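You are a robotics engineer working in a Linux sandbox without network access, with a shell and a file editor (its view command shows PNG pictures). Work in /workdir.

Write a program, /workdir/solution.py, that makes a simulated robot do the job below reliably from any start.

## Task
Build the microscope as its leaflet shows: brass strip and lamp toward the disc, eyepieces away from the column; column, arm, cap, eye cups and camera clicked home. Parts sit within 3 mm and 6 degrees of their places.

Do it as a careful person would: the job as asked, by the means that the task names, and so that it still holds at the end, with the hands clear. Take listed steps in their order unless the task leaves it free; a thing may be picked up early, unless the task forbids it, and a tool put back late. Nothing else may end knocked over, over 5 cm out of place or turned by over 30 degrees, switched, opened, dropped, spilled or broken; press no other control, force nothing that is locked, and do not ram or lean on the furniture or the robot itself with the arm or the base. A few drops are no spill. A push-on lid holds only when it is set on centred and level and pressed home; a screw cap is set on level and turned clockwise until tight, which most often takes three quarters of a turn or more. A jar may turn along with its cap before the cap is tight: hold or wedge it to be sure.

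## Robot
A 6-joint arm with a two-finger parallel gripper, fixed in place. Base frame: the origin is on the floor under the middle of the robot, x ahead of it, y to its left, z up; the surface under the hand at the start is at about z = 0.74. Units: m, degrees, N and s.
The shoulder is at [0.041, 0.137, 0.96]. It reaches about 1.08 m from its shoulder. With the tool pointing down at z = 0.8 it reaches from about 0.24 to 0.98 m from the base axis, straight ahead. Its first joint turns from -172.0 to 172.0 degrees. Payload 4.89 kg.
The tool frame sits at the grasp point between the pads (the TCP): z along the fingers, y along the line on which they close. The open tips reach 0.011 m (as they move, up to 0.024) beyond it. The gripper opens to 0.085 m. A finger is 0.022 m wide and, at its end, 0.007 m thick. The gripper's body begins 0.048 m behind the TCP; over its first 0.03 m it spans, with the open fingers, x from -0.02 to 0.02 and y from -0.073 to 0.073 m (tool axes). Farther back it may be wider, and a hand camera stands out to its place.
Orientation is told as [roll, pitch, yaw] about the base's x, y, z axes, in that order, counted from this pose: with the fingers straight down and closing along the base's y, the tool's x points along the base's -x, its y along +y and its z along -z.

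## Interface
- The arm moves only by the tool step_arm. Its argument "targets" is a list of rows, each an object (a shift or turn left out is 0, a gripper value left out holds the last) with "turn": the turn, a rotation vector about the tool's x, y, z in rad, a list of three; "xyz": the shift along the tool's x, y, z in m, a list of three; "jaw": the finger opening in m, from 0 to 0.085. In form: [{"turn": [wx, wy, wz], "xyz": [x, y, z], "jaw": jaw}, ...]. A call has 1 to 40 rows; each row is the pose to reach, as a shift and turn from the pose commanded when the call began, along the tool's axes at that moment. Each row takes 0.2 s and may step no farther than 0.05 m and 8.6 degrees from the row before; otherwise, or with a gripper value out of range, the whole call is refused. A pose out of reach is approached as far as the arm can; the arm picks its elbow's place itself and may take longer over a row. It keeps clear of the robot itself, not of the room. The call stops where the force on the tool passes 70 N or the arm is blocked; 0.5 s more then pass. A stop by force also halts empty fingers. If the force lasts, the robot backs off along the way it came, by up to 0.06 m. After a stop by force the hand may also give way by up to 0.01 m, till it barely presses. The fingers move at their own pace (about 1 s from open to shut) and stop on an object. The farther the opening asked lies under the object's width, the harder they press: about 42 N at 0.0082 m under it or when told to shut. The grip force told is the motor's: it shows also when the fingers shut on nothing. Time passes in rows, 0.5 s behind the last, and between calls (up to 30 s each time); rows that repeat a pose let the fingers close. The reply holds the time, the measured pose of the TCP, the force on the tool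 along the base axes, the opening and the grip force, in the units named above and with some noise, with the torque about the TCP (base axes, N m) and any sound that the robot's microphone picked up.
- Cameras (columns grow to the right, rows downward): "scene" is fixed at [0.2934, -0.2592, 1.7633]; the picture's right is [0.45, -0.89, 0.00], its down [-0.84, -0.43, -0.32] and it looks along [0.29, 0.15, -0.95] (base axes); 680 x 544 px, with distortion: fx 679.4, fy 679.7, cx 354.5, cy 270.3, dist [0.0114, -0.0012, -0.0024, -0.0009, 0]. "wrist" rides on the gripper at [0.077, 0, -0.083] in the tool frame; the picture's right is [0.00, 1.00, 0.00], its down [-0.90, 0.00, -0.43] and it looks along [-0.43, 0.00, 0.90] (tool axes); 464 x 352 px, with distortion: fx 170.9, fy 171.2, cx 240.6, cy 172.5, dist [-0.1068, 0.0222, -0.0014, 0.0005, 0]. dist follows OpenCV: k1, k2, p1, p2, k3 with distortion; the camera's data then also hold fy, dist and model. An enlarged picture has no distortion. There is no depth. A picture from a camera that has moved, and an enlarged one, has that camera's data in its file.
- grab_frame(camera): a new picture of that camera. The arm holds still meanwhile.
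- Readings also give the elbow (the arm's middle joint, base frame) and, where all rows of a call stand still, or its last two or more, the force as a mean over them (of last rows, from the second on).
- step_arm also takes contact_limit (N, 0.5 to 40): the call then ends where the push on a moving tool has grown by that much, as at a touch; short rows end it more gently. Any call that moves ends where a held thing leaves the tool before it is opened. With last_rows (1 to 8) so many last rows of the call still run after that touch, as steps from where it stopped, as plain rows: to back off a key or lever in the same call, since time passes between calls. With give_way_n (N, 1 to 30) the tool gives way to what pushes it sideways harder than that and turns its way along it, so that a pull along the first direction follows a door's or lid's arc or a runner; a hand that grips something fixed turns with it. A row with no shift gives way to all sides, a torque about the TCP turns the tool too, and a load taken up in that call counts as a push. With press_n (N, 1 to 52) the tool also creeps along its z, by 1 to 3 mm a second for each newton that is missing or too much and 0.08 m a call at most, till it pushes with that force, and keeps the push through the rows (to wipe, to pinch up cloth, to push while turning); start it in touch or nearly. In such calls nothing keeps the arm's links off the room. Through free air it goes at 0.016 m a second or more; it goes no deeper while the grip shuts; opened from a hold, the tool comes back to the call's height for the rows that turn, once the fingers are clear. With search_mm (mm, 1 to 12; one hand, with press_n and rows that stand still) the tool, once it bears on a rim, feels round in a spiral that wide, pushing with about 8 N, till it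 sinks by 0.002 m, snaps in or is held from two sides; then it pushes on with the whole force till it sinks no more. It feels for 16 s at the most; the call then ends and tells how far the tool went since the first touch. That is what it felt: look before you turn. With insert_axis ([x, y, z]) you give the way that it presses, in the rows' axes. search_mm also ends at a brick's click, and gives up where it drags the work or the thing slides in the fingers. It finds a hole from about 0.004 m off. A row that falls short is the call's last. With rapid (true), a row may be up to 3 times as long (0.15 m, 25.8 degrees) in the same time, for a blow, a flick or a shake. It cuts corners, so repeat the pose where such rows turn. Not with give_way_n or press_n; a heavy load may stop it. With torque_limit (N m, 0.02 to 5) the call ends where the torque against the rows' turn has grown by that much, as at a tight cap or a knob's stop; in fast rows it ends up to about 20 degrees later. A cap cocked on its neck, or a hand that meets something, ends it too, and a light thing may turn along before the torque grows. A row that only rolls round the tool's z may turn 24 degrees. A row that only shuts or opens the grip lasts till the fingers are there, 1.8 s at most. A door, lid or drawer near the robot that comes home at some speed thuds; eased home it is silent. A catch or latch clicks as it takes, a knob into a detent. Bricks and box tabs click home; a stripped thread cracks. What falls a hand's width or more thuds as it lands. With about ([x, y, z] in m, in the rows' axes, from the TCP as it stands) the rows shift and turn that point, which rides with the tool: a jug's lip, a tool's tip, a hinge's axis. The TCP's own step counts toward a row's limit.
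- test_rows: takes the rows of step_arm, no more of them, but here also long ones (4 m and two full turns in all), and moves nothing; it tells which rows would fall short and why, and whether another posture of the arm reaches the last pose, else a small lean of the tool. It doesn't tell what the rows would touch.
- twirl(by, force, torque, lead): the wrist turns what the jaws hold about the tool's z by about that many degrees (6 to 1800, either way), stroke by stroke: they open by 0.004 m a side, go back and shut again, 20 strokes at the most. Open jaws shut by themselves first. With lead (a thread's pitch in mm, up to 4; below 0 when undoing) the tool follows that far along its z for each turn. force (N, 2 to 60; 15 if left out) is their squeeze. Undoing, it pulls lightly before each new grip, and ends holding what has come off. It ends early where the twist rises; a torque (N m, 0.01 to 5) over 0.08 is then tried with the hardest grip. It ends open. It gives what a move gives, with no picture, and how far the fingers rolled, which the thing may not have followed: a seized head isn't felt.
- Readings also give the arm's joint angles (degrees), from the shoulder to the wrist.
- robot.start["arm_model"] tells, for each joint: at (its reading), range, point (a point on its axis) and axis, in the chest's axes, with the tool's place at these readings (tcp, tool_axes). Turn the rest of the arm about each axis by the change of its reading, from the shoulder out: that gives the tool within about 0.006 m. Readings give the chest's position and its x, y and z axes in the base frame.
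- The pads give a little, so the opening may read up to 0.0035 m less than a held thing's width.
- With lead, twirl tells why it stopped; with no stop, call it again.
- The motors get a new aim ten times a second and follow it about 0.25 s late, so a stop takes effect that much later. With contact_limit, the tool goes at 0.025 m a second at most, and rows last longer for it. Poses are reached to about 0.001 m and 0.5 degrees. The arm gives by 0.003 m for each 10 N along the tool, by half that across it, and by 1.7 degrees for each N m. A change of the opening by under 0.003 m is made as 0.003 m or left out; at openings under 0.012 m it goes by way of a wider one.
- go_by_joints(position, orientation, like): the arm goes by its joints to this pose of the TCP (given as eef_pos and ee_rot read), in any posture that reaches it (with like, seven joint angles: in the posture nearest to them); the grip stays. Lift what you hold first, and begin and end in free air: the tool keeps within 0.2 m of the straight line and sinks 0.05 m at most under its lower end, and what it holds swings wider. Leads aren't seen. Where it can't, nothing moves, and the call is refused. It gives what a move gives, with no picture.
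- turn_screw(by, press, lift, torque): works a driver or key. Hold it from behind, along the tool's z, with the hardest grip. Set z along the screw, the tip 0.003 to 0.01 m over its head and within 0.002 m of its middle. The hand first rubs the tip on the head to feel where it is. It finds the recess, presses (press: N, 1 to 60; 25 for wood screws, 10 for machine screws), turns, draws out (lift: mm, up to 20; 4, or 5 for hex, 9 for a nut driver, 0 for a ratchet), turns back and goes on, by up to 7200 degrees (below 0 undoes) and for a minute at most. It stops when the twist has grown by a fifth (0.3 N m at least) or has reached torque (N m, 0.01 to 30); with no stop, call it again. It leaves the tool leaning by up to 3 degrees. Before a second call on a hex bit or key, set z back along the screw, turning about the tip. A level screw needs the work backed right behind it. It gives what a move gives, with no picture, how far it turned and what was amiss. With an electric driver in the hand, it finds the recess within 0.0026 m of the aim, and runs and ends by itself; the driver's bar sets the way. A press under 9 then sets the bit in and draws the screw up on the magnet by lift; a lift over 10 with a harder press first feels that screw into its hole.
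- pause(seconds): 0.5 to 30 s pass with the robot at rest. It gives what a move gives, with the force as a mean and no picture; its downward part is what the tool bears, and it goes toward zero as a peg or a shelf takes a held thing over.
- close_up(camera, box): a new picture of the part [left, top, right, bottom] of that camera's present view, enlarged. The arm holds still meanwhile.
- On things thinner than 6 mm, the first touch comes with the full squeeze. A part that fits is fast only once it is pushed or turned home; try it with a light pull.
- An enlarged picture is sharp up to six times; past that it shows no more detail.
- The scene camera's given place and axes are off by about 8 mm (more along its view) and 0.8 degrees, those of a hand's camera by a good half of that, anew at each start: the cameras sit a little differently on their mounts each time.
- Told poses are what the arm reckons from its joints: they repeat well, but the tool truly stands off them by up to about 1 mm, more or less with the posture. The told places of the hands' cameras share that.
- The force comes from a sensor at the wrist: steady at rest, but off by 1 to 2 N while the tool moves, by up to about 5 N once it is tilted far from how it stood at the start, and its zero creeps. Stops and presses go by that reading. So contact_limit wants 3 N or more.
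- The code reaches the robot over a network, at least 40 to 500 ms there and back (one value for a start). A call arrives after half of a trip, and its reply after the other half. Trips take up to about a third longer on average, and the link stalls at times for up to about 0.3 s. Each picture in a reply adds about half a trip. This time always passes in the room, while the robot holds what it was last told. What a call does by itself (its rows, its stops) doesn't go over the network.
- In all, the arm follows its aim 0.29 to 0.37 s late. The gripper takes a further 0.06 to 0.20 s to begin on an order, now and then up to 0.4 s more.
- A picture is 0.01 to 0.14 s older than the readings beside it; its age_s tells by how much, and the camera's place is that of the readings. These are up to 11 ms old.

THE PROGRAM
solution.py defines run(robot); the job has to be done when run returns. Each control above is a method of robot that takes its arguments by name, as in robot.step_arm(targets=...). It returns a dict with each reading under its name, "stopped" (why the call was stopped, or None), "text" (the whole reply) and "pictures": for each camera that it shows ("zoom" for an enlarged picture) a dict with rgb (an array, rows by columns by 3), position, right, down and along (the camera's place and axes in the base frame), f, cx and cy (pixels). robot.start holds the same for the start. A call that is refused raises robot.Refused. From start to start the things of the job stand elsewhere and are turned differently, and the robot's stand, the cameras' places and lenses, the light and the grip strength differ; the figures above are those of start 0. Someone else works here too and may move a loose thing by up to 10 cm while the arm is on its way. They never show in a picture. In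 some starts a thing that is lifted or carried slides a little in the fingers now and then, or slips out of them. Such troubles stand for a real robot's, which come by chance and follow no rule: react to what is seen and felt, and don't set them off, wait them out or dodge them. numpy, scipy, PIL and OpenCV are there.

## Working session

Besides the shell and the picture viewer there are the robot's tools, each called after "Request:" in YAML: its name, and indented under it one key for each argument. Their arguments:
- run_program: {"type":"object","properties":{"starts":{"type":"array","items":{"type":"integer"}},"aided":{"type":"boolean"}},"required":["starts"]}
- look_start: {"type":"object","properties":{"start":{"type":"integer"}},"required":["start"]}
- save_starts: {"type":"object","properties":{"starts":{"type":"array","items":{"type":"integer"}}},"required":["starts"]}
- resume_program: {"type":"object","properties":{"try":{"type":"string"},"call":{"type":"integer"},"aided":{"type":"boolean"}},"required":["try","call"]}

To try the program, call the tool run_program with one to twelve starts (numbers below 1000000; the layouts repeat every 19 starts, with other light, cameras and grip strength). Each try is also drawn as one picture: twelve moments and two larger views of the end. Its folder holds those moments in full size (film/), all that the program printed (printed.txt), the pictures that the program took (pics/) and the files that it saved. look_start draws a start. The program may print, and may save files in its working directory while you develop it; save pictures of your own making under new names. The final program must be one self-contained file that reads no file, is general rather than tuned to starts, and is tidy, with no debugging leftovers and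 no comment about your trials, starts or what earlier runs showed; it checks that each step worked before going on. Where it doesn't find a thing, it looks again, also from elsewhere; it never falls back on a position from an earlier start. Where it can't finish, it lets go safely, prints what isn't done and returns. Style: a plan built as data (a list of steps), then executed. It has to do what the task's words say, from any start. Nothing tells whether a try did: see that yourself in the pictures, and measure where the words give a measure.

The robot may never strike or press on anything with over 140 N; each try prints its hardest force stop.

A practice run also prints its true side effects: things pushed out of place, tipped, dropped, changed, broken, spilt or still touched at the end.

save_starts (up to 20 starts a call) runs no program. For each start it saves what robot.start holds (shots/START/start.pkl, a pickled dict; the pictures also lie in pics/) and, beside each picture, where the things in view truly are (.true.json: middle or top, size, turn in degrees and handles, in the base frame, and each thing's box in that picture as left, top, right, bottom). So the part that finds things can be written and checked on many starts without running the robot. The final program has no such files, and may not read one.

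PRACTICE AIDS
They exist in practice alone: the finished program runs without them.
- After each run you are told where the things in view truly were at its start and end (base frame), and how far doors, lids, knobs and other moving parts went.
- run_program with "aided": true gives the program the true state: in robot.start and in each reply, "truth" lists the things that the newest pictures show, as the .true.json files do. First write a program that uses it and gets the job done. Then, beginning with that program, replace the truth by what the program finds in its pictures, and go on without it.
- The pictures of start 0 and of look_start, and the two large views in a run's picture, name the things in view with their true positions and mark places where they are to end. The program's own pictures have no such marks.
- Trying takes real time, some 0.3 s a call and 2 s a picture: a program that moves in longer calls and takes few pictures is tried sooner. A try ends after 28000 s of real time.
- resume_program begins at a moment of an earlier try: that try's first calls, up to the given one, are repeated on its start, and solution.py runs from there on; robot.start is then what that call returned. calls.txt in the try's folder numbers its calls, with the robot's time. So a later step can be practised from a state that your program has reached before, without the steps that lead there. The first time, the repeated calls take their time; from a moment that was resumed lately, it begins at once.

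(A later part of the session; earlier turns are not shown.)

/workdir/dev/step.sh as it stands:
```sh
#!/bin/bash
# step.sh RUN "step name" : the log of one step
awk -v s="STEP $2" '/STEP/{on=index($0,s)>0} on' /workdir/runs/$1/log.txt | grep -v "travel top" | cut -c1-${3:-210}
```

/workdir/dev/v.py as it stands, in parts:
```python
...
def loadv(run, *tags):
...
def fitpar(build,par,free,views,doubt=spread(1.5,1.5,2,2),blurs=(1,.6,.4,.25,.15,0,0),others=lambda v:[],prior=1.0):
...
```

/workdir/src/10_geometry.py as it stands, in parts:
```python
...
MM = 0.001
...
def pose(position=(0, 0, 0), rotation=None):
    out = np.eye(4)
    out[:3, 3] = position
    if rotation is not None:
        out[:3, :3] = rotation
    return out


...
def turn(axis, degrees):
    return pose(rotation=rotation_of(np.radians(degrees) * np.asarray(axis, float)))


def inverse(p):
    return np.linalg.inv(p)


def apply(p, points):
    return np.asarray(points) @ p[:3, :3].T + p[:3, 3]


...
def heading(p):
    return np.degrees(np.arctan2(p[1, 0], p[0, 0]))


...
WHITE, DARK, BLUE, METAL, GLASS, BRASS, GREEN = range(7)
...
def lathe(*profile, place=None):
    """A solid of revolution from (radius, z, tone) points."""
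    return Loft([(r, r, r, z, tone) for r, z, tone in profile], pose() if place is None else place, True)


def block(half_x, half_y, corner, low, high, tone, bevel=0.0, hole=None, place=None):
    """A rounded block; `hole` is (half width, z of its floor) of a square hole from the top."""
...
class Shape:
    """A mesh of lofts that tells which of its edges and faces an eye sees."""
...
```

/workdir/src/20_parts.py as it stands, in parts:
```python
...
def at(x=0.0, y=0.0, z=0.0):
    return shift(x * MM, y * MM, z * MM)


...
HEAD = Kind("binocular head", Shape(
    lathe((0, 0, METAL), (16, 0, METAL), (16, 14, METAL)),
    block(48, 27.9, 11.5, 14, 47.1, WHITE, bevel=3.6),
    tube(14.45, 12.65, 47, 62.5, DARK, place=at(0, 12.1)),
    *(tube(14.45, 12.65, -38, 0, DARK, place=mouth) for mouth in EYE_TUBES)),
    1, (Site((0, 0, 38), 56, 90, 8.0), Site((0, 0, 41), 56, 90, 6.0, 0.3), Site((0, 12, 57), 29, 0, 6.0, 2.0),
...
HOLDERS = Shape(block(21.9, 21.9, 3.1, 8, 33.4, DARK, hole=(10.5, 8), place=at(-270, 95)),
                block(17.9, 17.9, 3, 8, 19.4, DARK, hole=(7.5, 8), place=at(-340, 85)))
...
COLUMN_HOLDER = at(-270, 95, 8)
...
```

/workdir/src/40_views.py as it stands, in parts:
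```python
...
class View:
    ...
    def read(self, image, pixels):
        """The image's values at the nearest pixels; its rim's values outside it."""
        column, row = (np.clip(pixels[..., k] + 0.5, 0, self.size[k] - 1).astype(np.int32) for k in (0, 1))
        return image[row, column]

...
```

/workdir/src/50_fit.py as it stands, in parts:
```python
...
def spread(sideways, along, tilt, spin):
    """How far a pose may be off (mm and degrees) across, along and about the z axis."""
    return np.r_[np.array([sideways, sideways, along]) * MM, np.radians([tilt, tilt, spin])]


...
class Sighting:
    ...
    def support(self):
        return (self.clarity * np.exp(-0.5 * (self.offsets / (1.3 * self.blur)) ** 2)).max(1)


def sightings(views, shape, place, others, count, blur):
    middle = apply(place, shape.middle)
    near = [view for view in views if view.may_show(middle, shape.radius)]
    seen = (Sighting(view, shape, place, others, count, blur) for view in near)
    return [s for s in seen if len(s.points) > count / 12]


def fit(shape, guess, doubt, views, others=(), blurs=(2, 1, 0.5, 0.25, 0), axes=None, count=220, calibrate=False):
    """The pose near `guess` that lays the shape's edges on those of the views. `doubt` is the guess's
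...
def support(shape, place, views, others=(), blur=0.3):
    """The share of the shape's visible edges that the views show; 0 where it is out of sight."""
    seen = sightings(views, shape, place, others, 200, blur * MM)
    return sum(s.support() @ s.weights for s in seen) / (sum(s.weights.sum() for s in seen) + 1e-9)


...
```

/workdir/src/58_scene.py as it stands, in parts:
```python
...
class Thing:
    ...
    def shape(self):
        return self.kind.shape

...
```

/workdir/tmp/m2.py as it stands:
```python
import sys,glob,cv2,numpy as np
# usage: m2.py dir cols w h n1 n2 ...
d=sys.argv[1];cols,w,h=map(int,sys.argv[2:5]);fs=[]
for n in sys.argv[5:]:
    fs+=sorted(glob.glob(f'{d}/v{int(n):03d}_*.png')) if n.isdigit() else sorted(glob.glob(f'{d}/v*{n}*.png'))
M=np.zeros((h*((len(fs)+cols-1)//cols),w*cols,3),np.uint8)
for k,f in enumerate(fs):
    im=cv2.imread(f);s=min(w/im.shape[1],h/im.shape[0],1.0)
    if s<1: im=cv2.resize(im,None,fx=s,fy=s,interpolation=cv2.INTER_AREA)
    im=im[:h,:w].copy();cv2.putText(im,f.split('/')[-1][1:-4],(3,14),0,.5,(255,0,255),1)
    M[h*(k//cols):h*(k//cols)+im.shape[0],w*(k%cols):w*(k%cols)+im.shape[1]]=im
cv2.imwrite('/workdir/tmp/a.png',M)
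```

View /workdir/tmp/a.png

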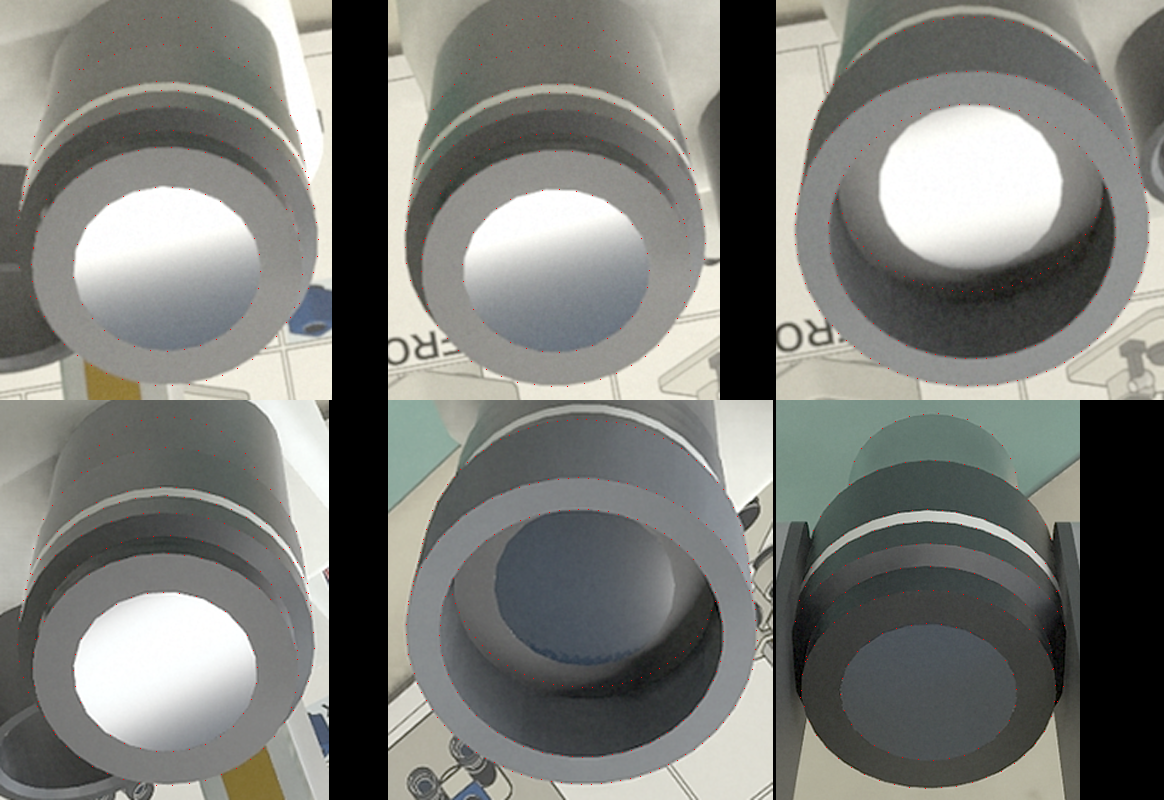

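```bash
cd /workdir && cat > tmp/f4.py <<'EOF'
exec(open('/workdir/dev/v.py').read())
for r in ('015_start12','015_start6'):
    for v in loadv(r,'done_','swivel'):
        k=globals()[v.items[0][0]];print(v.tag[5:],apply(v.items[0][1],k.shape.middle)*1000,end=' | ')
    print()
print(HEAD.shape.middle,HEAD.shape.points.min(0),HEAD.shape.points.max(0))
EOF
python3 tmp/f4.py; grep -E "misfit" runs/015_start12/log.txt | sed 's/.*in foot frame//'
```

```text
done_stage_disc [635.31  20.05 769.88] | done_lamp [635.94 -40.41 799.03] | done_column [730.72  20.54 857.88] | done_sleeve [731.08  19.97 819.48] | done_focus_arm [677.96  20.65 863.31] | done_column_cap [730.86  20.45 954.05] | done_zoom_body [635.72  20.55 860.48] | done_head [631.09  20.33 921.31] | done_left_eyepiece [611.16  51.5  953.31] | done_right_eyepiece [610.52 -10.36 953.33] | done_left_eye_cup [600.22  51.23 974.  ] | done_right_eye_cup [598.68  -9.94 975.49] | swivel [631.65  20.73 920.7 ] | done_camera_adapter [648.47  20.88 950.29] | done_camera [648.3   21.   986.08] | swivel [631.72  20.7  920.78] | 
done_stage_disc [ 534.86 -129.9   771.04] | done_lamp [ 535.79 -191.22  800.02] | done_column [ 631.63 -130.5   858.52] | done_sleeve [ 632.09 -130.08  820.71] | done_focus_arm [ 578.4  -130.62  864.88] | done_column_cap [ 631.29 -130.45  955.04] | done_zoom_body [ 537.12 -132.03  861.26] | done_head [ 531.54 -131.44  922.16] | done_left_eyepiece [ 511.79 -100.89  953.79] | done_right_eyepiece [ 511.86 -162.33  953.9 ] | done_left_eye_cup [499.23 -99.99 976.  ] | done_right_eye_cup [ 500.75 -163.47  976.34] | swivel [ 532.45 -130.94  921.69] | swivel [ 531.95 -130.79  921.67] | done_camera_adapter [ 548.79 -130.59  951.03] | done_camera [ 548.67 -130.98  987.25] | swivel [ 531.75 -130.96  921.14] | 
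[ 0.   -0.    0.04] [-0.05 -0.04  0.  ] [0.05 0.03 0.08]
 [ 0.56 -0.1  0.31][ 0.06 -0.11 0.05]
 [-0.47 -0.15 -0.03][-0.23 0.24 -0.99]
 [ 0.16 0.22 -0.48][ 0.06 -0.01 0.17]
 [ 0.74 0.32 -0.39][-0.27 0.01 0.38]
 [0.26 0.  0.02][ 0.08 -0.04 -0.23]
 [0.18 0.25 0.74][ 0.36 0.04 -0.48]
 [0.16 0.12 0.67][ 0.1 -0.07 0.31]
 [0.44 0.28 0.94][ 0.13 -0.18 -0.13]
 [ 0.11 1.23 -1.31][-0.01 -0.06 0.05]
 [ 0.06 0.56 -1.25][-0.04 -0.36 0.07]
 [ 0.33 2.56 -1.88][-0.07 0.1  0.27]
 [-0.84 1.  -0.45][-0.24 -0.37 1.02]
 [-0.57 0.49 0.39][-0.13 -0.01 0.01]
 [-0.68 0.32 0.58][-0.13 -0.07 0.22]
```

```bash
cd /workdir && cat > tmp/f5.py <<'EOF'
exec(open('/workdir/dev/v.py').read())
import collections
R=collections.defaultdict(list);keep=[]
for r in sorted(glob.glob('/workdir/runs/015_*')):
    for v in loadv(r.split('/')[-1],'sight_'):
        k=globals()[v.items[0][0]];T=v.items[0][1]
        if T[2,2]<.9995 or abs(T[2,3]-.748)>.003: continue
        T=pose((*T[:2,3],.748))@turn(Z,heading(T))
        P=fit(k.shape,T,spread(3,3,.05,1),[v],(),(1,.5,.25,0,0),count=320);q=support(k.shape,P,[v])
        d=np.linalg.norm(v.eye-apply(T,k.shape.middle))
        if q>.6: R[k.name].append((d*1000,P[2,3]*1000-748,q))
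for k,a in R.items():
    a=np.array(a);m=a[:,0]>np.median(a[:,0])
    print(f'{k:16}',len(a),'far d %.0f z %.2f±%.2f'%(a[m,0].mean(),a[m,1].mean(),a[m,1].std()),' near d %.0f z %.2f±%.2f'%(a[~m,0].mean(),a[~m,1].mean(),a[~m,1].std()),'q %.2f'%a[:,2].mean())
EOF
python3 tmp/f5.py
```

```text
stage disc       15 far d 177 z -0.47±0.51  near d 126 z -0.43±0.39 q 0.79
column           16 far d 244 z -1.26±0.30  near d 187 z -1.12±0.36 q 0.73
focus arm        18 far d 183 z 0.45±0.23  near d 127 z -0.06±0.35 q 0.83
column cap       15 far d 178 z -0.41±0.69  near d 126 z 0.31±0.30 q 0.77
zoom body        8 far d 190 z -0.32±0.21  near d 137 z -0.00±0.15 q 0.85
binocular head   16 far d 170 z 0.55±0.29  near d 120 z 0.39±0.28 q 0.75
eyepiece         36 far d 185 z -2.67±0.46  near d 130 z -1.27±0.43 q 0.85
eye cup          32 far d 178 z -0.23±0.42  near d 127 z 0.19±0.35 q 0.72
camera adapter   16 far d 181 z -0.17±0.22  near d 129 z 0.26±0.31 q 0.79
camera           16 far d 180 z -0.30±0.42  near d 128 z 0.29±0.30 q 0.81
sleeve           8 far d 179 z -0.82±0.31  near d 124 z -0.33±0.43 q 0.90
lamp             4 far d 206 z 0.05±1.07  near d 152 z -1.03±1.08 q 0.74
```

```bash
cd /workdir && cat > tmp/f6.py <<'EOF'
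exec(open('/workdir/dev/v.py').read())
def standing(tag,maxn=40):
    out=[]
    for r in sorted(glob.glob('/workdir/runs/015_*')):
        for v in loadv(r.split('/')[-1],'sight_'+tag):
            k=globals()[v.items[0][0]];T=v.items[0][1]
            if T[2,2]<.9995 or min(abs(T[2,3]-.748),abs(T[2,3]-.740))>.0035: continue
            T=pose((*T[:2,3],.748 if T[2,3]>.744 else .740))@turn(Z,heading(T))
            P=fit(k.shape,T,spread(3,.01,.01,1),[v],(),(1,.5,.25,0,0),count=320)
            if support(k.shape,P,[v])>.5: v.items=[(v.items[0][0],P)];out.append(v)
    return out[:maxn]
def build(p): return Shape(lathe((0,0,METAL),(p['rb'],0,METAL),(p['rb'],p['z1'],DARK),(p['r'],p['z1'],DARK),(p['r'],p['z2'],WHITE),(p['r'],p['z3'],DARK),
    (p['r'],p['z4'],DARK),(p['rt'],p['z5'],DARK),(p['rt'],p['h'],DARK),(p['rg'],p['h'],GLASS),(0,p['h'],GLASS)))
vs=standing('eyepiece')
par=dict(rb=11.5,z1=19.3,r=15.05,z2=30.1,z3=32.4,z4=36.6,rt=13.1,z5=37.8,h=41.9,rg=9.05)
par,Ts=fitpar(build,par,list(par),vs,doubt=spread(1.5,.05,.02,.1))
par['h']=42
par,Ts=fitpar(build,par,[k for k in par if k!='h'],vs,doubt=spread(1.5,.05,.02,.1),blurs=(.4,.25,.15,0,0))
def lamp(p): return Shape(block(p['w'],p['w'],.3,0,52,DARK),lathe((0,p['a'],METAL),(p['r1'],p['a'],METAL),(p['r1'],p['b'],METAL),(p['r2'],p['c'],METAL),(p['r2'],p['d'],METAL),(0,p['d'],METAL),place=at(0,0,p['z'])@turn(Y,-120)))
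vs=standing('lamp');print(len(vs))
par=dict(w=6.85,a=-13.7,r1=8.8,b=7.8,r2=12,c=14.1,d=18.2,z=55.9)
par,Ts=fitpar(lamp,par,list(par),vs,doubt=spread(1.5,.05,.02,2))
vs=standing('column');vs=[v for v in vs if v.items[0][0]=='COLUMN']
def col(p): return Shape(block(p['w'],p['w'],.5,0,p['h'],METAL),block(p['s'],.1,0,p['a'],p['b'],BRASS,place=at(0,-p['w'])))
par=dict(w=9.9,h=190,s=5,a=39,b=177.6)
par,Ts=fitpar(col,par,list(par),vs,doubt=spread(1.5,.05,.3,2),others=lambda v:[(HOLDERS,v.items[0][1]@inverse(COLUMN_HOLDER))])
EOF
python3 tmp/f6.py 2>&1 | cut -c1-200
```

```text
rb=11.53 z1=19.03 r=15.16 z2=29.75 z3=29.75 z4=36.13 rt=13.14 z5=37.23 h=41.32 rg=9.08
  support [0.8  0.83 0.78 0.85 0.79 0.87 0.81 0.87 0.83 0.87 0.8  0.88 0.83 0.87 0.82 0.86 0.86 0.83 0.84 0.83 0.83 0.87 0.87 0.89 0.84 0.88 0.81 0.88 0.84 0.88 0.86 0.89 0.77
 0.85 0.8  0.87]
rb=11.13 z1=19.85 r=15.07 z2=30.50 z3=30.50 z4=36.84 rt=13.06 z5=37.93 rg=9.02
  support [0.8  0.82 0.79 0.83 0.79 0.86 0.83 0.87 0.83 0.87 0.82 0.87 0.82 0.87 0.82 0.85 0.85 0.8  0.84 0.82 0.83 0.86 0.86 0.88 0.84 0.87 0.83 0.87 0.84 0.87 0.86 0.89 0.79
 0.85 0.8  0.86]
12
w=6.85 a=-13.99 r1=8.20 b=6.27 r2=12.03 c=14.09 d=18.22 z=55.62
  support [0.73 0.82 0.72 0.79 0.61 0.88 0.71 0.88 0.59 0.81 0.67 0.83]
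w=9.89 h=188.47? s=5.01 a=40.38? b=176.28?
  support [0.76 0.8  0.78 0.8  0.8  0.8  0.8  0.83 0.73 0.73 0.81 0.82 0.79 0.82 0.79 0.79]
```

```bash
cd /workdir && cat > tmp/f7.py <<'EOF'
exec(open('/workdir/tmp/f6.py').read().split('vs=standing')[0])
vs=standing('eyepiece')
def bias(S,vs):
    a=[]
    for v in vs:
        T=v.items[0][1];P=fit(S,T,spread(3,3,.05,1),[v],(),(.5,.25,0,0),count=320);a.append((np.linalg.norm(v.eye-apply(T,S.middle))*1000,(P[2,3]-T[2,3])*1000,support(S,P,[v])))
    a=np.array(a);m=a[:,0]>np.median(a[:,0]);print('far z %.2f±%.2f'%(a[m,1].mean(),a[m,1].std()),' near z %.2f±%.2f'%(a[~m,1].mean(),a[~m,1].std()),'q %.2f'%a[:,2].mean())
par=dict(rb=11.5,z1=20,r=15.05,z2=30.5,z3=32.8,z4=36.9,rt=13.05,z5=38,h=42,rg=9.02)
bias(build(par),vs)
par,Ts=fitpar(build,par,[k for k in par if k!='h'],vs,doubt=spread(1.5,.05,.02,.1),blurs=(.15,0,0,0))
bias(build(par),vs)
g=[v for r in ('015_start6','015_start9','015_start12') for v in loadv(r,'grip_eyepiece')[:3]]
par,Ts=fitpar(build,par,['rb','z1','z2','z3','z4','z5'],g,doubt=spread(1.5,1.5,.5,.1),blurs=(.3,.15,0,0,0))
EOF
python3 tmp/f7.py 2>&1 | grep -v "^ " | cut -c1-200
```

```text
far z -0.14±0.42  near z 0.21±0.34 q 0.83
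rb=11.14 z1=19.86 r=15.07 z2=30.50 z3=32.74 z4=36.84 rt=13.06 z5=37.93 rg=9.02
far z -0.24±0.39  near z 0.10±0.35 q 0.84
rb=11.43 z1=19.53 z2=30.34 z3=32.64 z4=36.82 z5=37.91
```

```bash
cd /workdir && dev/step.sh 015_start7 "focus arm" 170 | head -14; dev/step.sh 015_start7 "left eyepiece" 200 | grep -v "find" | head -40;  dev/step.sh 015_start7 "right eyepiece" 200 | grep -v "find" | head -14; ls runs/015_start7 | grep -E "focus|eyepiece" | tr '\n' ' '
```

```text
[ 235.0] STEP focus arm 82
[ 235.0]   plan 1.97 direct True started False grasp [  0.   -14.3   40.91] [-0.    0.5  -0.87] 0.044 pick [-0.5   0.06 -0.87] put [ 0.5   0.   -0.87] [0.87 0.01 0.5 ]
[ 242.4]     refit near 0.90 [ 0.42 -0.25 0.32][-0.04 -0.15 -0.06] far 0.90 [ 0.41 -0.26 0.33][-0.07 -0.25 -0.05]
[ 247.1]     refit near 0.88 [-0.3 -0.09 -0.01][-0.02 -0.03 0.02] far 0.89 [-0.25 -0.08 0.09][-0.07 -0.23 0.06]
[ 249.3]   shut width 43.9 of 44.0 force 33.4 [-0.4 -0.3  3. ] miss [ 0.04 -0.33 -0.03][ 0.01 -0.14 0.11]
[ 252.0]     refit near 0.76 [-0.01 0.04 -0.05][ 0.19 -0.07 -0.29] far 0.76 [-0.01 0.04 -0.06][ 0.19 -0.07 -0.3 ]
[ 260.5]     refit near 0.85 [-0.01 -0.02 -0.1 ][ 0.14 -0.04 0.02] far 0.85 [ 0.01 -0.02 -0.12][ 0.16 -0.07 0.01]
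[ 260.5]     refit near 0.87 [0.24 0.03 0.04][-0.02 0.03 -0.19] far 0.88 [0.23 0.08 0.21][ 0.  0.03 -0.43]
[ 262.9]     refit near 0.83 [ 0.1  0.04 -0.07][ 0.  -0.02 0. ] far 0.83 [ 0.12 0.05 -0.11][ 0.03 -0.04 0. ]
[ 262.9]     refit near 0.89 [0.22 0.16 0.13][ 0.12 0.03 -0.44] far 0.89 [0.24 0.11 0.18][ 0.09 0.01 -0.49]
[ 265.0]   over: left 118.6 of 111 [ 0.85  0.22 118.66][0.09 0.09 0.09] F [-0.3  0.7 -2.9] w 43.9
[ 273.8]   slide: left 4.9 of 111 [-0.23 -0.07 4.86][-0.01 -0.34 -0.46] F [ 0.5  2.1 -1.3] w 43.9
[ 275.7]   bottom: left 1.7 of 111 [-0.23 -0.17 1.56][-0.21 -0.25 -0.41] F [-0.2  1.  -2.5] w 43.9
[ 278.0]       >> heard: snap [ 0.2  0.1 27.1]
[ 455.1] STEP left eyepiece 96
[ 455.1]   plan 0.63 direct True started False grasp [ 0.    0.   46.15] [-0.  0. -1.] 0.0305 pick [ 0. -0. -1.] put [ 0.5   0.01 -0.87] [-0.76  0.49 -0.43]
[ 463.1]     refit near 0.85 [ 0.6 -0.73 -1.94][-0.  -0.08 1.37] far 0.85 [ 0.76 -0.86 -2.41][ 0.08 -0.17 3.04]
[ 467.8]     refit near 0.90 [ 0.07 -0.08 0.87][0.06 0.08 1.35] far 0.89 [ 0.02 -0.04 0.93][0.11 0.14 1.71]
[ 469.9]   shut width 29.6 of 30.5 force 33.1 [ 0.7 -0.3  0.6] miss [-0.23 -0.39 -0.29][-0.35 0.  0.08]
[ 472.7]     refit near 0.86 [-0.16 -0.58 0.06][-0.42 0.06 0.36] far 0.55 [-2.58 -0.65 -0.31][ 0.51 -10.96 -5.72]
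[ 474.7]       >> stopped in row 5: the held thing left the tool; the commanded pose is now the measured one [ 0.5 -0.1 -0.8]
[ 474.7] MISHAP the arm was stopped on its way
[ 477.9] MISHAP the eyepiece slipped out of the fingers
[ 489.4]     refit near 0.75 [ 0.04 -0.43 0.09][ 0.  -0.  -0.06] far 0.75 [ 0.04 -0.44 0.09][ 0.  -0.  -0.06]
[ 489.4]   plan 0.64 direct True started False grasp [ 0.   -0.   46.15] [ 0.  0. -1.] 0.0305 pick [ 0.  0. -1.] put [ 0.5   0.   -0.87] [-0.75  0.49 -0.43]
[ 506.6]     refit near 0.82 [ 0.95 -0.77 -2.08][-0.04 -0.04 1.16] far 0.83 [ 1.11 -0.96 -2.64][-0.02 -0.08 3.28]
[ 511.4]     refit near 0.89 [0.06 0.1 0.87][0.1 0.09 1.71] far 0.89 [0.01 0.16 0.93][0.17 0.16 2.64]
[ 513.8]   shut width 29.6 of 30.5 force 32.6 [0.2 0.3 0.1] miss [ 0.71 -0.05 0.55][-0.53 0.08 0.11]
[ 516.4]     refit near 0.86 [-0.12 0.15 -0.01][-0.09 -0.03 -1.02] far 0.59 [-0.16 -0.07 -0.82][ 0.92 -5.46 3.28]
[ 520.9]     refit near 0.87 [ 0.07 -0.02 0.08][-0.01 0.14 -0.14] far 0.86 [ 0.06 -0.05 0.1 ][ 0.06 0.14 -1.05]
[ 520.9]     refit near 0.72 [-0.27 -0.51 -0.07][ 0.25 -0.01 0.07] far 0.72 [-0.27 -0.49 0.03][ 0.46 -0.03 0.07]
[ 523.0]     refit near 0.88 [-0.  -0.02 -0.03][ 0.03 0.02 -0.06] far 0.87 [ 0.02 -0.01 -0.07][ 0.06 0.02 -0.02]
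[ 523.0]     refit near 0.71 [-0.33 -0.3 -0.09][0.42 0.02 0.02] far 0.71 [-0.34 -0.29 -0.05][ 0.56 -0.  0.02]
[ 524.8]   over: left 27.1 of 19 [ 0.02 -0.12 27.07][ 0.22 0.15 -0.24] F [ 0.4   0.2  -1.23] w 29.6
[ 529.1]   slide: left 5.0 of 19 [-0.11 -0.51 5.03][-0.2 -0.09 -0.09] F [ 0.58  0.66 -1.15] w 29.6
[ 531.7]   bottom: left -2.3 of 19 [ 0.38 -0.26 -2.25][-0.27 -0.16 -0.06] F [ 1.72 -0.69 -1.41] w 29.6
[ 531.7]     refit near 0.80 [ 0.12 0.09 -0.18][-0.05 0.11 0.07] far 0.80 [ 0.08 0.13 -0.14][-0.24 0.06 -0.32]
[ 531.7]   checked: left -2.1 of 19 [ 0.39 -0.17 -2.08][-0.16 -0.12 -0.13] F [ 1.72 -0.69 -1.41] w 29.6
[ 535.6]     refit near 0.83 [ 0.45 0.44 -2.6 ][-0.01 0.14 0.43] far 0.83 [ 0.57 0.64 -3.19][-0.1  0.33 0.13]
[ 535.6]   misfit [ 0.83  0.63 -2.6   0.14  0.  ] in foot frame [ 1.15 1.27 -1.43][-0.01 -0.09 0.87]
[ 535.6] STEP right eyepiece 115
[ 535.6]   plan 0.58 direct True started False grasp [ 0.    0.   46.15] [-0. -0. -1.] 0.0305 pick [ 0.  0. -1.] put [ 0.5   0.   -0.87] [-0.62  0.7  -0.35]
[ 542.9]     refit near 0.84 [ 0.66 -0.6 -1.92][-0.02 -0.06 1.13] far 0.86 [ 0.81 -0.74 -2.4 ][ 0.01 -0.11 2.66]
[ 547.7]     refit near 0.89 [-0.01 -0.09 0.74][0.1 0.08 0.82] far 0.89 [-0.05 -0.05 0.78][0.15 0.15 1.58]
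[ 549.9]   shut width 30.0 of 30.5 force 32.6 [ 0.  -0.4  0.7] miss [ 0.79 -0.07 0.56][-0.13 -0.22 -0.09]
[ 551.8]       >> stopped in row 7: the held thing left the tool; the commanded pose is now the measured one [ 0.5  0.3 -0.1]
[ 551.8] MISHAP the eyepiece slipped out of the fingers
[ 565.5]     refit near 0.77 [-0.1  0.05 0.08][ 0.  -0.  0.02] far 0.77 [-0.1  0.06 0.08][ 0.  -0.  0.02]
[ 565.5]   plan 0.64 direct True started False grasp [-0.    0.   46.15] [ 0. -0. -1.] 0.0305 pick [-0. -0. -1.] put [ 0.5   0.01 -0.87] [-0.62  0.7  -0.35]
[ 582.8]     refit near 0.87 [ 0.15 -0.59 -1.84][-0.04 0.01 -1.44] far 0.87 [ 0.16 -0.78 -2.3 ][-0.04 0.08 -3.41]
[ 587.5]     refit near 0.91 [-0.03 -0.08 0.62][ 0.11 -0.01 -1.57] far 0.91 [-0.01 -0.03 0.65][ 0.18 -0.08 -1.96]
[ 589.6]   shut width 30.0 of 30.5 force 31.9 [ 0.8 -0.3  0.4] miss [-0.11 0.23 0.18][ 0.02 0.08 -0.14]
[ 592.4]     refit near 0.87 [-0.14 -0.11 0.06][-0.05 -0.08 0.71] far 0.58 [ 0.05 -0.09 -0.95][ 0.2 -5.14 -0.5 ]
[ 597.0]     refit near 0.85 [ 0.03 -0.01 0.04][-0.  0.1  0.05] far 0.84 [ 0.02 -0.01 0.06][0.01 0.11 0.59]
v045_sight_focus_arm.png v046_sight_focus_arm.png v047_grip_focus_arm.png v048_grip_focus_arm.png v049_seat_focus_arm.png v050_grip_focus_arm.png v051_seat_focus_arm.png v052_grip_focus_arm.png v053_sight_focus_arm.png v054_sight_focus_arm.png v055_grip_focus_arm.png v056_grip_focus_arm.png v057_seat_focus_arm.png v058_grip_focus_arm.png v059_seat_focus_arm.png v060_grip_focus_arm.png v061_done_focus_arm.png v089_sight_eyepiece.png v090_sight_eyepiece.png v091_grip_eyepiece.png v096_sight_eyepiece.png v097_sight_eyepiece.png v098_grip_eyepiece.png v099_grip_eyepiece.png v100_seat_left_eyepiece.png v101_grip_eyepiece.png v102_seat_left_eyepiece.png v103_grip_eyepiece.png v104_done_left_eyepiece.png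 v105_sight_eyepiece.png v106_sight_eyepiece.png v111_sight_eyepiece.png v112_sight_eyepiece.png v113_grip_eyepiece.png v114_grip_eyepiece.png v115_seat_right_eyepiece.png v116_grip_eyepiece.png v117_seat_right_eyepiece.png v118_grip_eyepiece.png v119_done_right_eyepiece.png 
```

```bash
cd /workdir && dev/step.sh 015_start7 "focus arm" 190 | sed -n 15,45p | grep -v "refit near 0.[89]"; python3 tmp/m2.py runs/015_start7 4 330 300 51 52 53 55
```

```text
[ 278.0]   press: left -2.3 of 111 [-0.23 -0.27 -1.64][ 0.99 -0.34 -0.36] F [-0.1  0.2 27.1] w 43.9
[ 281.2]     refit near 0.00 [0. 0. 0.][-0. 0. 0.] far 0.00 [0. 0. 0.][-0. 0. 0.]
[ 281.2] MISHAP the focus arm is not in the fingers as it should be
[ 290.9]       >> heard: pop [ 0.1  0.  -2.2]
[ 301.9]   plan 1.99 direct True started False grasp [  0.   -14.3   40.91] [-0.    0.5  -0.87] 0.044 pick [-0.49 -0.   -0.87] put [ 0.5   0.   -0.87] [0.87 0.   0.5 ]
[ 310.9]   shut width 43.9 of 44.0 force 32.6 [-1.6  0.1  3.9] miss [-0.16 -0.18 -0.37][-0.08 -0.29 -0.18]
[ 322.5]     refit near 0.62 [-1.02 -0.14 0.43][ 0.07 -0.07 0.11] far 0.83 [-1.26 -0.14 3.57][0.09 3.95 0.16]
[ 324.8]     refit near 0.75 [-0.11 0.01 0.18][0.02 0.17 0.04] far 0.75 [-0.15 0.03 0.2 ][0.08 0.16 0.04]
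[ 326.8]   over: left 118.7 of 111 [ -0.28  0.15 118.76][ 0.1 -0.02 0.15] F [-0.59  1.   -3.1 ] w 43.9
[ 335.4]   slide: left 5.1 of 111 [0.04 0.06 5.06][-0.  -0.02 0.15] F [-0.5  0.8 -2.7] w 43.9
[ 337.4]   bottom: left 1.8 of 111 [ 0.04 -0.14 1.76][-0.  -0.02 0.15] F [-0.49  1.1  -2.4 ] w 43.9
[ 339.8]       >> heard: snap [-2.4  5.7 26.1]
[ 339.8]   press: left -2.0 of 111 [ 0.14 -0.14 -1.24][1.1 0.07 0.29] F [-5.72 -2.37 26.1 ] w 43.9
[ 343.0]     refit near 0.61 [ 0.18 -0.12 -0.16][-0.19 -0.01 0.32] far 0.59 [ 3.5 -0.35 0.1 ][ 0.12 -2.64 0.32]
[ 343.0]   checked: left -1.4 of 111 [ 0.36 0.16 -0.92][ 0.68 0.04 -0.08] F [-4.19  1.92  3.4 ] w 43.9
[ 347.7]     refit near 0.66 [0.39 0.05 0.63][-0.19 -0.  0.23] far 0.66 [0.4 0.05 0.72][-0.32 -0.03 0.23]
[ 347.7]   misfit [0.66 0.32 0.63 0.19 0.15] in foot frame [0.27 0.26 0.71][-0.19 -0.  0.27]
```

View /workdir/tmp/a.png

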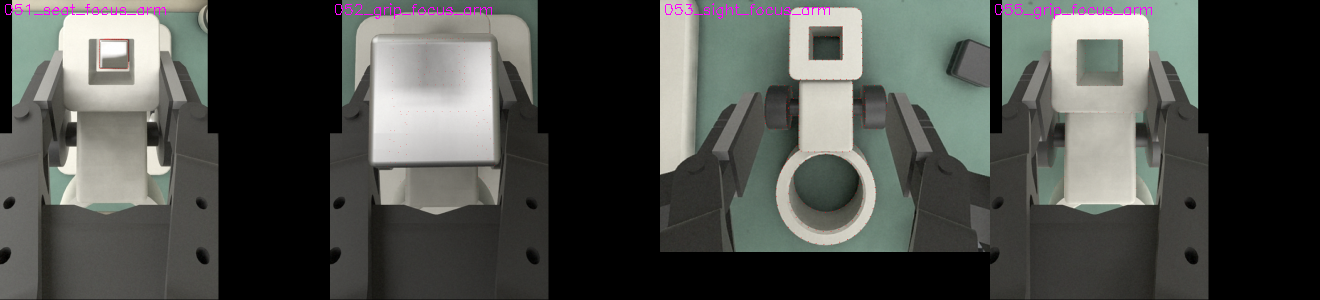

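```bash
cd /workdir && dev/step.sh 015_start12 "left eye cup" 170 | sed -n 11,30p | grep -v find; dev/step.sh 015_start13 "lamp" 170 | grep -v "find [^l]" | head -16; dev/step.sh 015_start9 "lamp" 170 | head -9;  ls runs/015_start12 | grep -E "done_left_eye_cup"; ls runs/015_start13 runs/015_start9 | grep sight_lamp
```

```text
[ 587.0]   over: left 11.3 of 4 [-0.23 0.04 11.29][-0.22 -0.02 -0.15] F [-0.05  0.74  0.37] w 32.7
[ 589.5]   caught: left 2.6 of 4 [ 0.6 -0.22 2.59][-0.31 0.04 -0.15] F [0.11 0.49 1.16] w 32.7
[ 591.0]   bottom: left 2.6 of 4 [ 0.47 -0.18 2.55][-0.12 -0.04 0.03] F [-0.15  0.67  1.45] w 32.7
[ 593.5]       >> heard: snap [-10.6   4.5  16.7]
[ 593.5]   press: left -0.2 of 4 [ 2.08 0.72 -0.17][-0.12 -0.4  0.08] F [ 0.4   4.62 19.75] w 32.7
[ 596.8]     refit near 0.71 [ 0.05 0.02 -0.32][0.79 0.14 0.08] far 0.72 [ 0.11 0.03 -0.4 ][0.81 0.24 0.16]
[ 596.8]   checked: left 0.5 of 4 [1.67 0.69 0.54][-0.74 0.28 -0.02] F [2.02 1.22 4.02] w 32.7
[ 601.2]     refit near 0.38 [ 0.86 0.11 -0.49][-0.07 0.09 -0.05] far 0.42 [-1.6  1.22 -5.43][ 6.97 -3.5  0.49]
[ 601.2]   misfit [ 0.38  0.87 -0.49  0.11  0.  ] in foot frame [ 0.33 2.56 -1.88][-0.07 0.1  0.27]
[ 601.2] MISHAP the eye cup is not in its place
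[ 616.8]     refit near 0.72 [ 0.01 -0.4  0.08][ 0.  -0.  -0.05] far 0.72 [ 0.  -0.41 0.07][ 0.  -0.  -0.06]
[ 106.0] STEP lamp 70
[ 106.0]   plan 0.68 direct True started False grasp [ 6.   -0.   74.88] [ 0.  0. -1.] 0.018 pick [-0.08 -0.13 -0.99] put [-0.  0. -1.] [0.01 1.   0.  ]
[ 139.9]     refit near 0.63 [ 1.47 -0.17 0.97][ 0.07 -0.21 1.29] far 0.71 [ 1.29 -5.44 -4.5 ][-0.97 0.63 0.72]
[ 139.9] MISHAP the lamp has shifted
[ 139.9]   plan 1.27 direct True started False grasp [ 6.   -0.   74.88] [-0. -0. -1.] 0.018 pick [-0.09 -0.15 -0.98] put [-0.  0. -1.] [-0.01 -1.   -0.  ]
[ 176.6]     refit near 0.30 [-0.12 -0.9 -0.64][ 0.79 -2.4 -0.62] far 0.43 [-0.25 5.77 -4.1 ][-7.13 0.67 5.03]
[ 176.6] MISHAP the lamp is no longer where it was
[ 191.9]     refit near 0.80 [ 0.34 0.17 -0.04][ 0.  -0.  -0.05] far 0.80 [ 0.35 0.17 -0.04][ 0.  -0.  -0.05]
[ 191.9]    find lamp expected [0.4] [ 514.53 -663.53  769.08]
[ 191.9]    find lamp standing [0.42 0.36 0.31] [ 513.97 -663.92  768.36]
[ 191.9]    find lamp tipped [0.71 0.57 0.55] [711.64 230.83 753.13]
[ 191.9]   plan 4.03 direct True started False grasp [20.62 -0.   66.44] [-0.87  0.   -0.5 ] 0.018 pick [ 0.05 -0.29 -0.96] put [ 0.01  0.87 -0.5 ] [-0.   -0.5  -0.87]
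[ 227.7]     refit near 0.74 [ 0.17 -0.09 -0.1 ][3.51 0.86 0.88] far 0.74 [ 0.16 -0.09 -0.01][3.58 0.87 0.87]
[ 232.3]     refit near 0.79 [ 0.08 0.05 -0.68][0.43 0.11 0.13] far 0.79 [ 0.05 0.34 -1.24][0.25 0.15 0.17]
[ 234.5]   shut width 18.2 of 18.0 force 42.8 [-0.3  1.   1.4] miss [-0.13 0.27 -0.61][0.24 0.15 0.08]
[ 237.2]     refit near 0.81 [0.02 0.07 0.2 ][-0.45 0.32 -0.09] far 0.82 [-0.2  0.08 0.57][-0.01 1.75 -0.26]
[ 110.2] STEP lamp 111
[ 110.2]   plan 9.45 direct False started False grasp [-2.   19.02 54.8 ] [ 0. -1. -0.] 0.032 pick [-0.01 -0.12 -0.99] put [ 0.11  0.05 -0.99] [ 0.81 -0.58  0.06]
[ 145.5]     refit near 0.67 [ 1.77 -0.41 -3.45][-1.57 1.4 -0.89] far 0.70 [ 3.86 -1.52 -6.74][ -2.73 -10.01  1.54]
[ 150.2]     refit near 0.76 [0.39 0.2 0.2 ][ 1.16 -1.1  0.43] far 0.75 [-0.05 0.45 1.31][ 1.66 -2.14 1.11]
[ 152.4]   shut width 31.9 of 32.0 force 43.3 [0.5 0.4 0.5] miss [ 0.88 -0.05 0.14][-0.06 0.47 -0.11]
[ 155.2]     refit near 0.86 [ 0.36 -0.62 -0.4 ][ 0.01 -0.88 0.55] far 0.87 [ 0.65 -0.76 -0.42][-0.96 -2.38 -0.18]
[ 171.6]   plan 6.79 direct True started False grasp [-9.05 19.27 65.9 ] [ 0.35 -0.71 -0.61] 0.032 pick [ 0.64 -0.38 -0.67] put [-0.76 -0.23 -0.61] [-0.64  0.47  0.61]
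[ 179.7]     refit near 0.55 [-1.2 -0.07 -1.3 ][-0.38 2.42 -1.12] far 0.67 [-1.16 -0.02 -2.3 ][ 1.7  5.18 -0.85]
[ 184.3]     refit near 0.71 [ 1.86 -2.09 -1.12][ 0.78 0.79 -1.51] far 0.70 [ 2.55 -2.47 -1.24][ 0.96 0.72 -1.43]
v117_done_left_eye_cup.png
v018_sight_lamp.png
v019_sight_lamp.png
v024_sight_lamp.png
v025_sight_lamp.png
v018_sight_lamp.png
v019_sight_lamp.png
v021_sight_lamp.png
v022_sight_lamp.png
v023_sight_lamp.png
v024_sight_lamp.png
v026_sight_lamp.png
v027_sight_lamp.png
```

```bash
cd /workdir && grep "find lamp" runs/015_start13/log.txt | head -4; dev/step.sh 015_start9 "lamp" 170 | sed -n 10,40p | grep -v refit; python3 tmp/m2.py runs/015_start13 4 330 300 18 19 && cp tmp/a.png tmp/b.png && python3 tmp/m2.py runs/015_start9 4 330 300 18 19 21 22 && cp tmp/a.png tmp/c.png && python3 tmp/m2.py runs/015_start12 4 330 300 117 && python3 -c "
import cv2,numpy as np
a,b,c=[cv2.imread(f'/workdir/tmp/{n}.png') for n in 'abc'];b[:,660:990]=a[:,:330];cv2.imwrite('/workdir/tmp/a.png',np.vstack([b,c]))"
```

```text
[  45.2]    find lamp standing [0.55 0.4  0.38] [ 516.8  -661.04  774.25]
[ 191.9]    find lamp expected [0.4] [ 514.53 -663.53  769.08]
[ 191.9]    find lamp standing [0.42 0.36 0.31] [ 513.97 -663.92  768.36]
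[ 191.9]    find lamp tipped [0.71 0.57 0.55] [711.64 230.83 753.13]
[ 186.5] MISHAP the lamp has shifted
[ 186.5]   plan 6.24 direct False started False grasp [-8.32 20.25 65.02] [ 0.31 -0.79 -0.53] 0.032 pick [ 0.48 -0.31 -0.82] put [ 0.66 -0.53 -0.53] [ 0.03  0.73 -0.68]
[ 215.5]   shut width 32.5 of 32.0 force 42.9 [-0.5 -0.4 -0.5] miss [-0.45 0.67 0.04][-0.07 -0.05 0.05]
[ 235.0]   plan 0.20 direct True started False grasp [ 6.   -0.   74.88] [-0.  0. -1.] 0.018 pick [-0. -0. -1.] put [-0.  0. -1.] [0.17 0.99 0.  ]
[ 247.2]   shut width 18.0 of 18.0 force 42.8 [0.2 0.  0.8] miss [0.17 0.33 0.51][ 0.17 -0.13 -0.51]
[ 259.2]   over: left 21.8 of 14 [-0.29 0.32 21.81][ 0.15 -0.13 -0.44] F [-0.26 -0.25 -0.  ] w 18.0
[ 264.2]   bottom: left 0.5 of 14 [ 0.34 -0.28 0.51][ 0.15 -0.13 0.06] F [-0.16 -0.23  0.6 ] w 18.0
[ 264.2]   checked: left 0.7 of 14 [ 0.27 -0.11 0.76][-0.12 -0.46 -0.23] F [-0.16 -0.23  0.6 ] w 18.0
[ 267.9]   misfit [0.71 0.56 0.94 0.22 0.72] in foot frame [-0.07 0.51 0.93][-0.02 0.22 -0.72]
```

View /workdir/tmp/a.png

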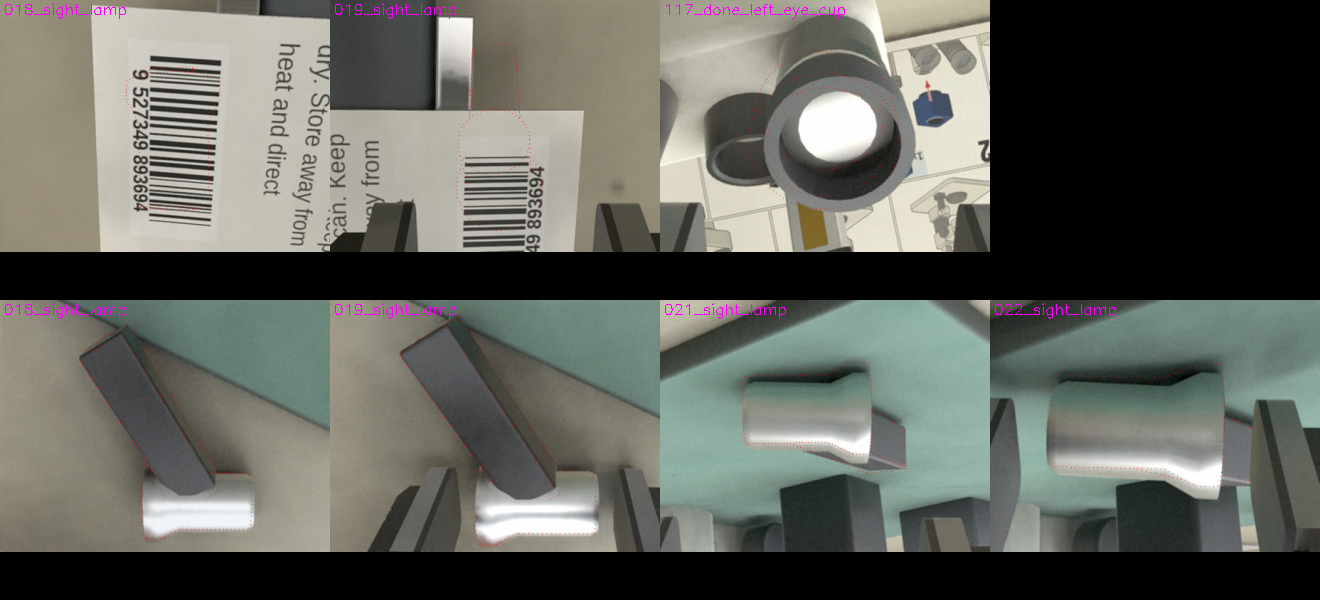

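```bash
cd /workdir && python3 -c "
import cv2,glob,numpy as np
ims=[cv2.imread(glob.glob(f'/workdir/shots/{s}/pics/*scene*.png')[0]) for s in (13,7)]
cv2.imwrite('/workdir/tmp/a.png',np.hstack(ims))"; dev/step.sh 015_start14 lamp 200 | grep -E "plan|caught|search"
```

```text
[ 110.8]   plan 6.14 direct False started False grasp [ -7.09 -18.76  63.1 ] [ 0.25  0.87 -0.43] 0.032 pick [-0.42 -0.01 -0.91] put [-0.65 -0.62 -0.43] [-0.12  0.65 -0.75]
[ 167.8]   plan 0.37 direct True started False grasp [ 6.    0.   74.88] [-0.  0. -1.] 0.018 pick [-0.  0. -1.] put [-0.  0. -1.] [ 0. -1. -0.]
[ 194.2]   caught: left 10.8 of 14 [ 0.28 0.26 10.74][ 0.2  0.24 -0.13] F [-0.2  0.1  0.9] w 18.0
```

View /workdir/tmp/a.png

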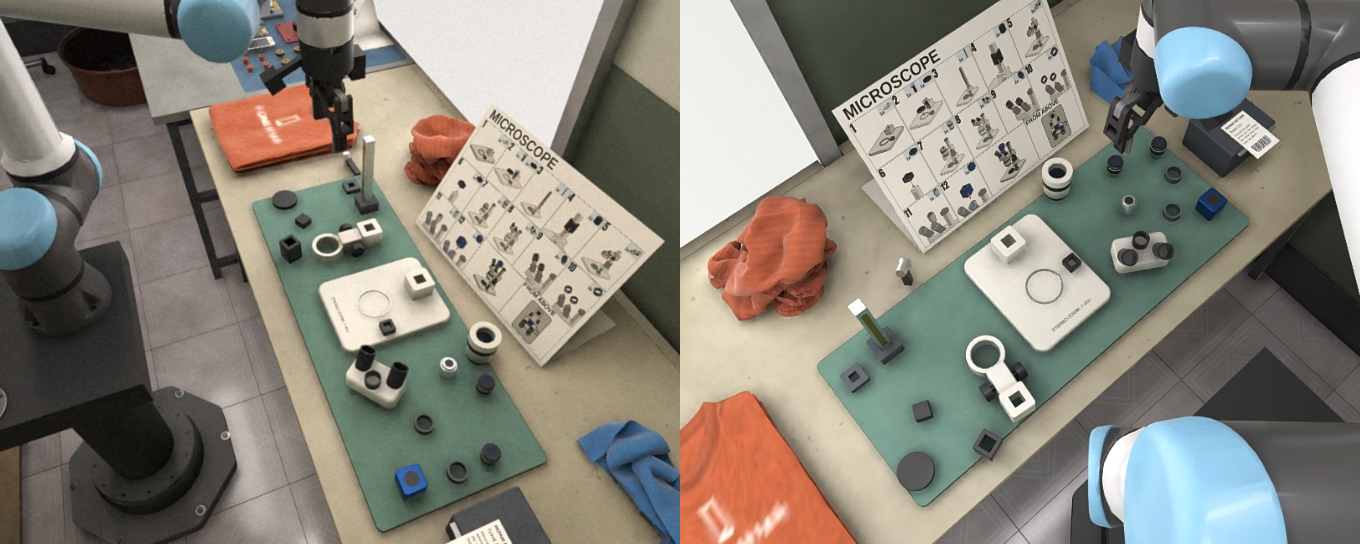

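```bash
cd /workdir && cat > tmp/f8.py <<'EOF'
exec(open('/workdir/dev/v.py').read())
import collections
def stats(S,T,views,others):
    tot=np.zeros(4)
    for s in sightings(views,S,T,others,200,1.3*MM*3):
        b=max(s.blur*0.3/3.9,1.0)
        f=lambda d:(s.clarity*np.exp(-.5*((s.offsets-d)/(1.3*b))**2)).max(1)
        l=np.mean([f(-d*b) for d in (3,5,7)],0);r=np.mean([f(d*b) for d in (3,5,7)],0)
        tot+=[f(0)@s.weights,(l+r)/2@s.weights,np.minimum(l,r)@s.weights,s.weights.sum()]
    return tot[:3]/max(tot[3],1e-9)
R=collections.defaultdict(list)
for r in ('015_start13','015_start12','015_start14','015_start1'):
    sv=[v for v in loadv(r,'survey')][:4];it=[(globals()[n].shape if isinstance(globals()[n],Kind) else globals()[n],T,n) for n,T in sv[0].items if n]
    for S,T,n in it:
        if n in('BOARD','LEAFLET'): continue
        R['survey '+n].append(stats(S,T,sv,[(a,b) for a,b,_ in it if b is not T]))
    for v in loadv(r,'sight_'):
        R['sight '+v.items[0][0]].append(stats(globals()[v.items[0][0]].shape,v.items[0][1],[v],[]))
for k,a in R.items():
    a=np.array(a);print(f'{k:16}',np.median(a,0),'max',a.max(0)[1:], a[:2].ravel() if 'LAMP' in k else '')
EOF
python3 tmp/f8.py
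```

```text
survey FOOT      [0.78 0.26 0.13] max [0.26 0.14] 
survey HEAD      [0.75 0.28 0.16] max [0.29 0.16] 
survey ARM       [0.82 0.2  0.11] max [0.2  0.11] 
survey COLUMN    [0.7  0.22 0.11] max [0.23 0.11] 
survey ZOOM      [0.83 0.25 0.14] max [0.28 0.15] 
survey CAMERA    [0.79 0.19 0.1 ] max [0.21 0.12] 
survey DISC      [0.83 0.24 0.16] max [0.24 0.16] 
survey SLEEVE    [0.8  0.19 0.1 ] max [0.21 0.12] 
survey EYEPIECE  [0.68 0.37 0.22] max [0.38 0.23] 
survey CUP       [0.77 0.34 0.18] max [0.39 0.24] 
survey CAP       [0.81 0.33 0.24] max [0.34 0.25] 
survey LAMP      [0.76 0.22 0.13] max [0.42 0.24] [0.74 0.42 0.24 0.77 0.15 0.07]
survey ADAPTER   [0.74 0.41 0.21] max [0.42 0.25] 
sight DISC       [0.81 0.15 0.09] max [0.18 0.12] 
sight LAMP       [0.74 0.18 0.11] max [0.59 0.47] [0.71 0.59 0.47 0.43 0.24 0.15]
sight COLUMN     [0.73 0.1  0.05] max [0.12 0.07] 
sight SLEEVE     [0.89 0.22 0.12] max [0.34 0.23] 
sight ARM        [0.82 0.17 0.09] max [0.21 0.14] 
sight CAP        [0.76 0.25 0.14] max [0.28 0.18] 
sight ZOOM       [0.83 0.16 0.07] max [0.18 0.09] 
sight HEAD       [0.75 0.24 0.14] max [0.26 0.16] 
sight EYEPIECE   [0.82 0.22 0.11] max [0.25 0.15] 
sight CUP        [0.71 0.09 0.05] max [0.14 0.1 ] 
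sight ADAPTER    [0.79 0.19 0.1 ] max [0.22 0.12] 
sight CAMERA     [0.81 0.19 0.1 ] max [0.24 0.15] 
```

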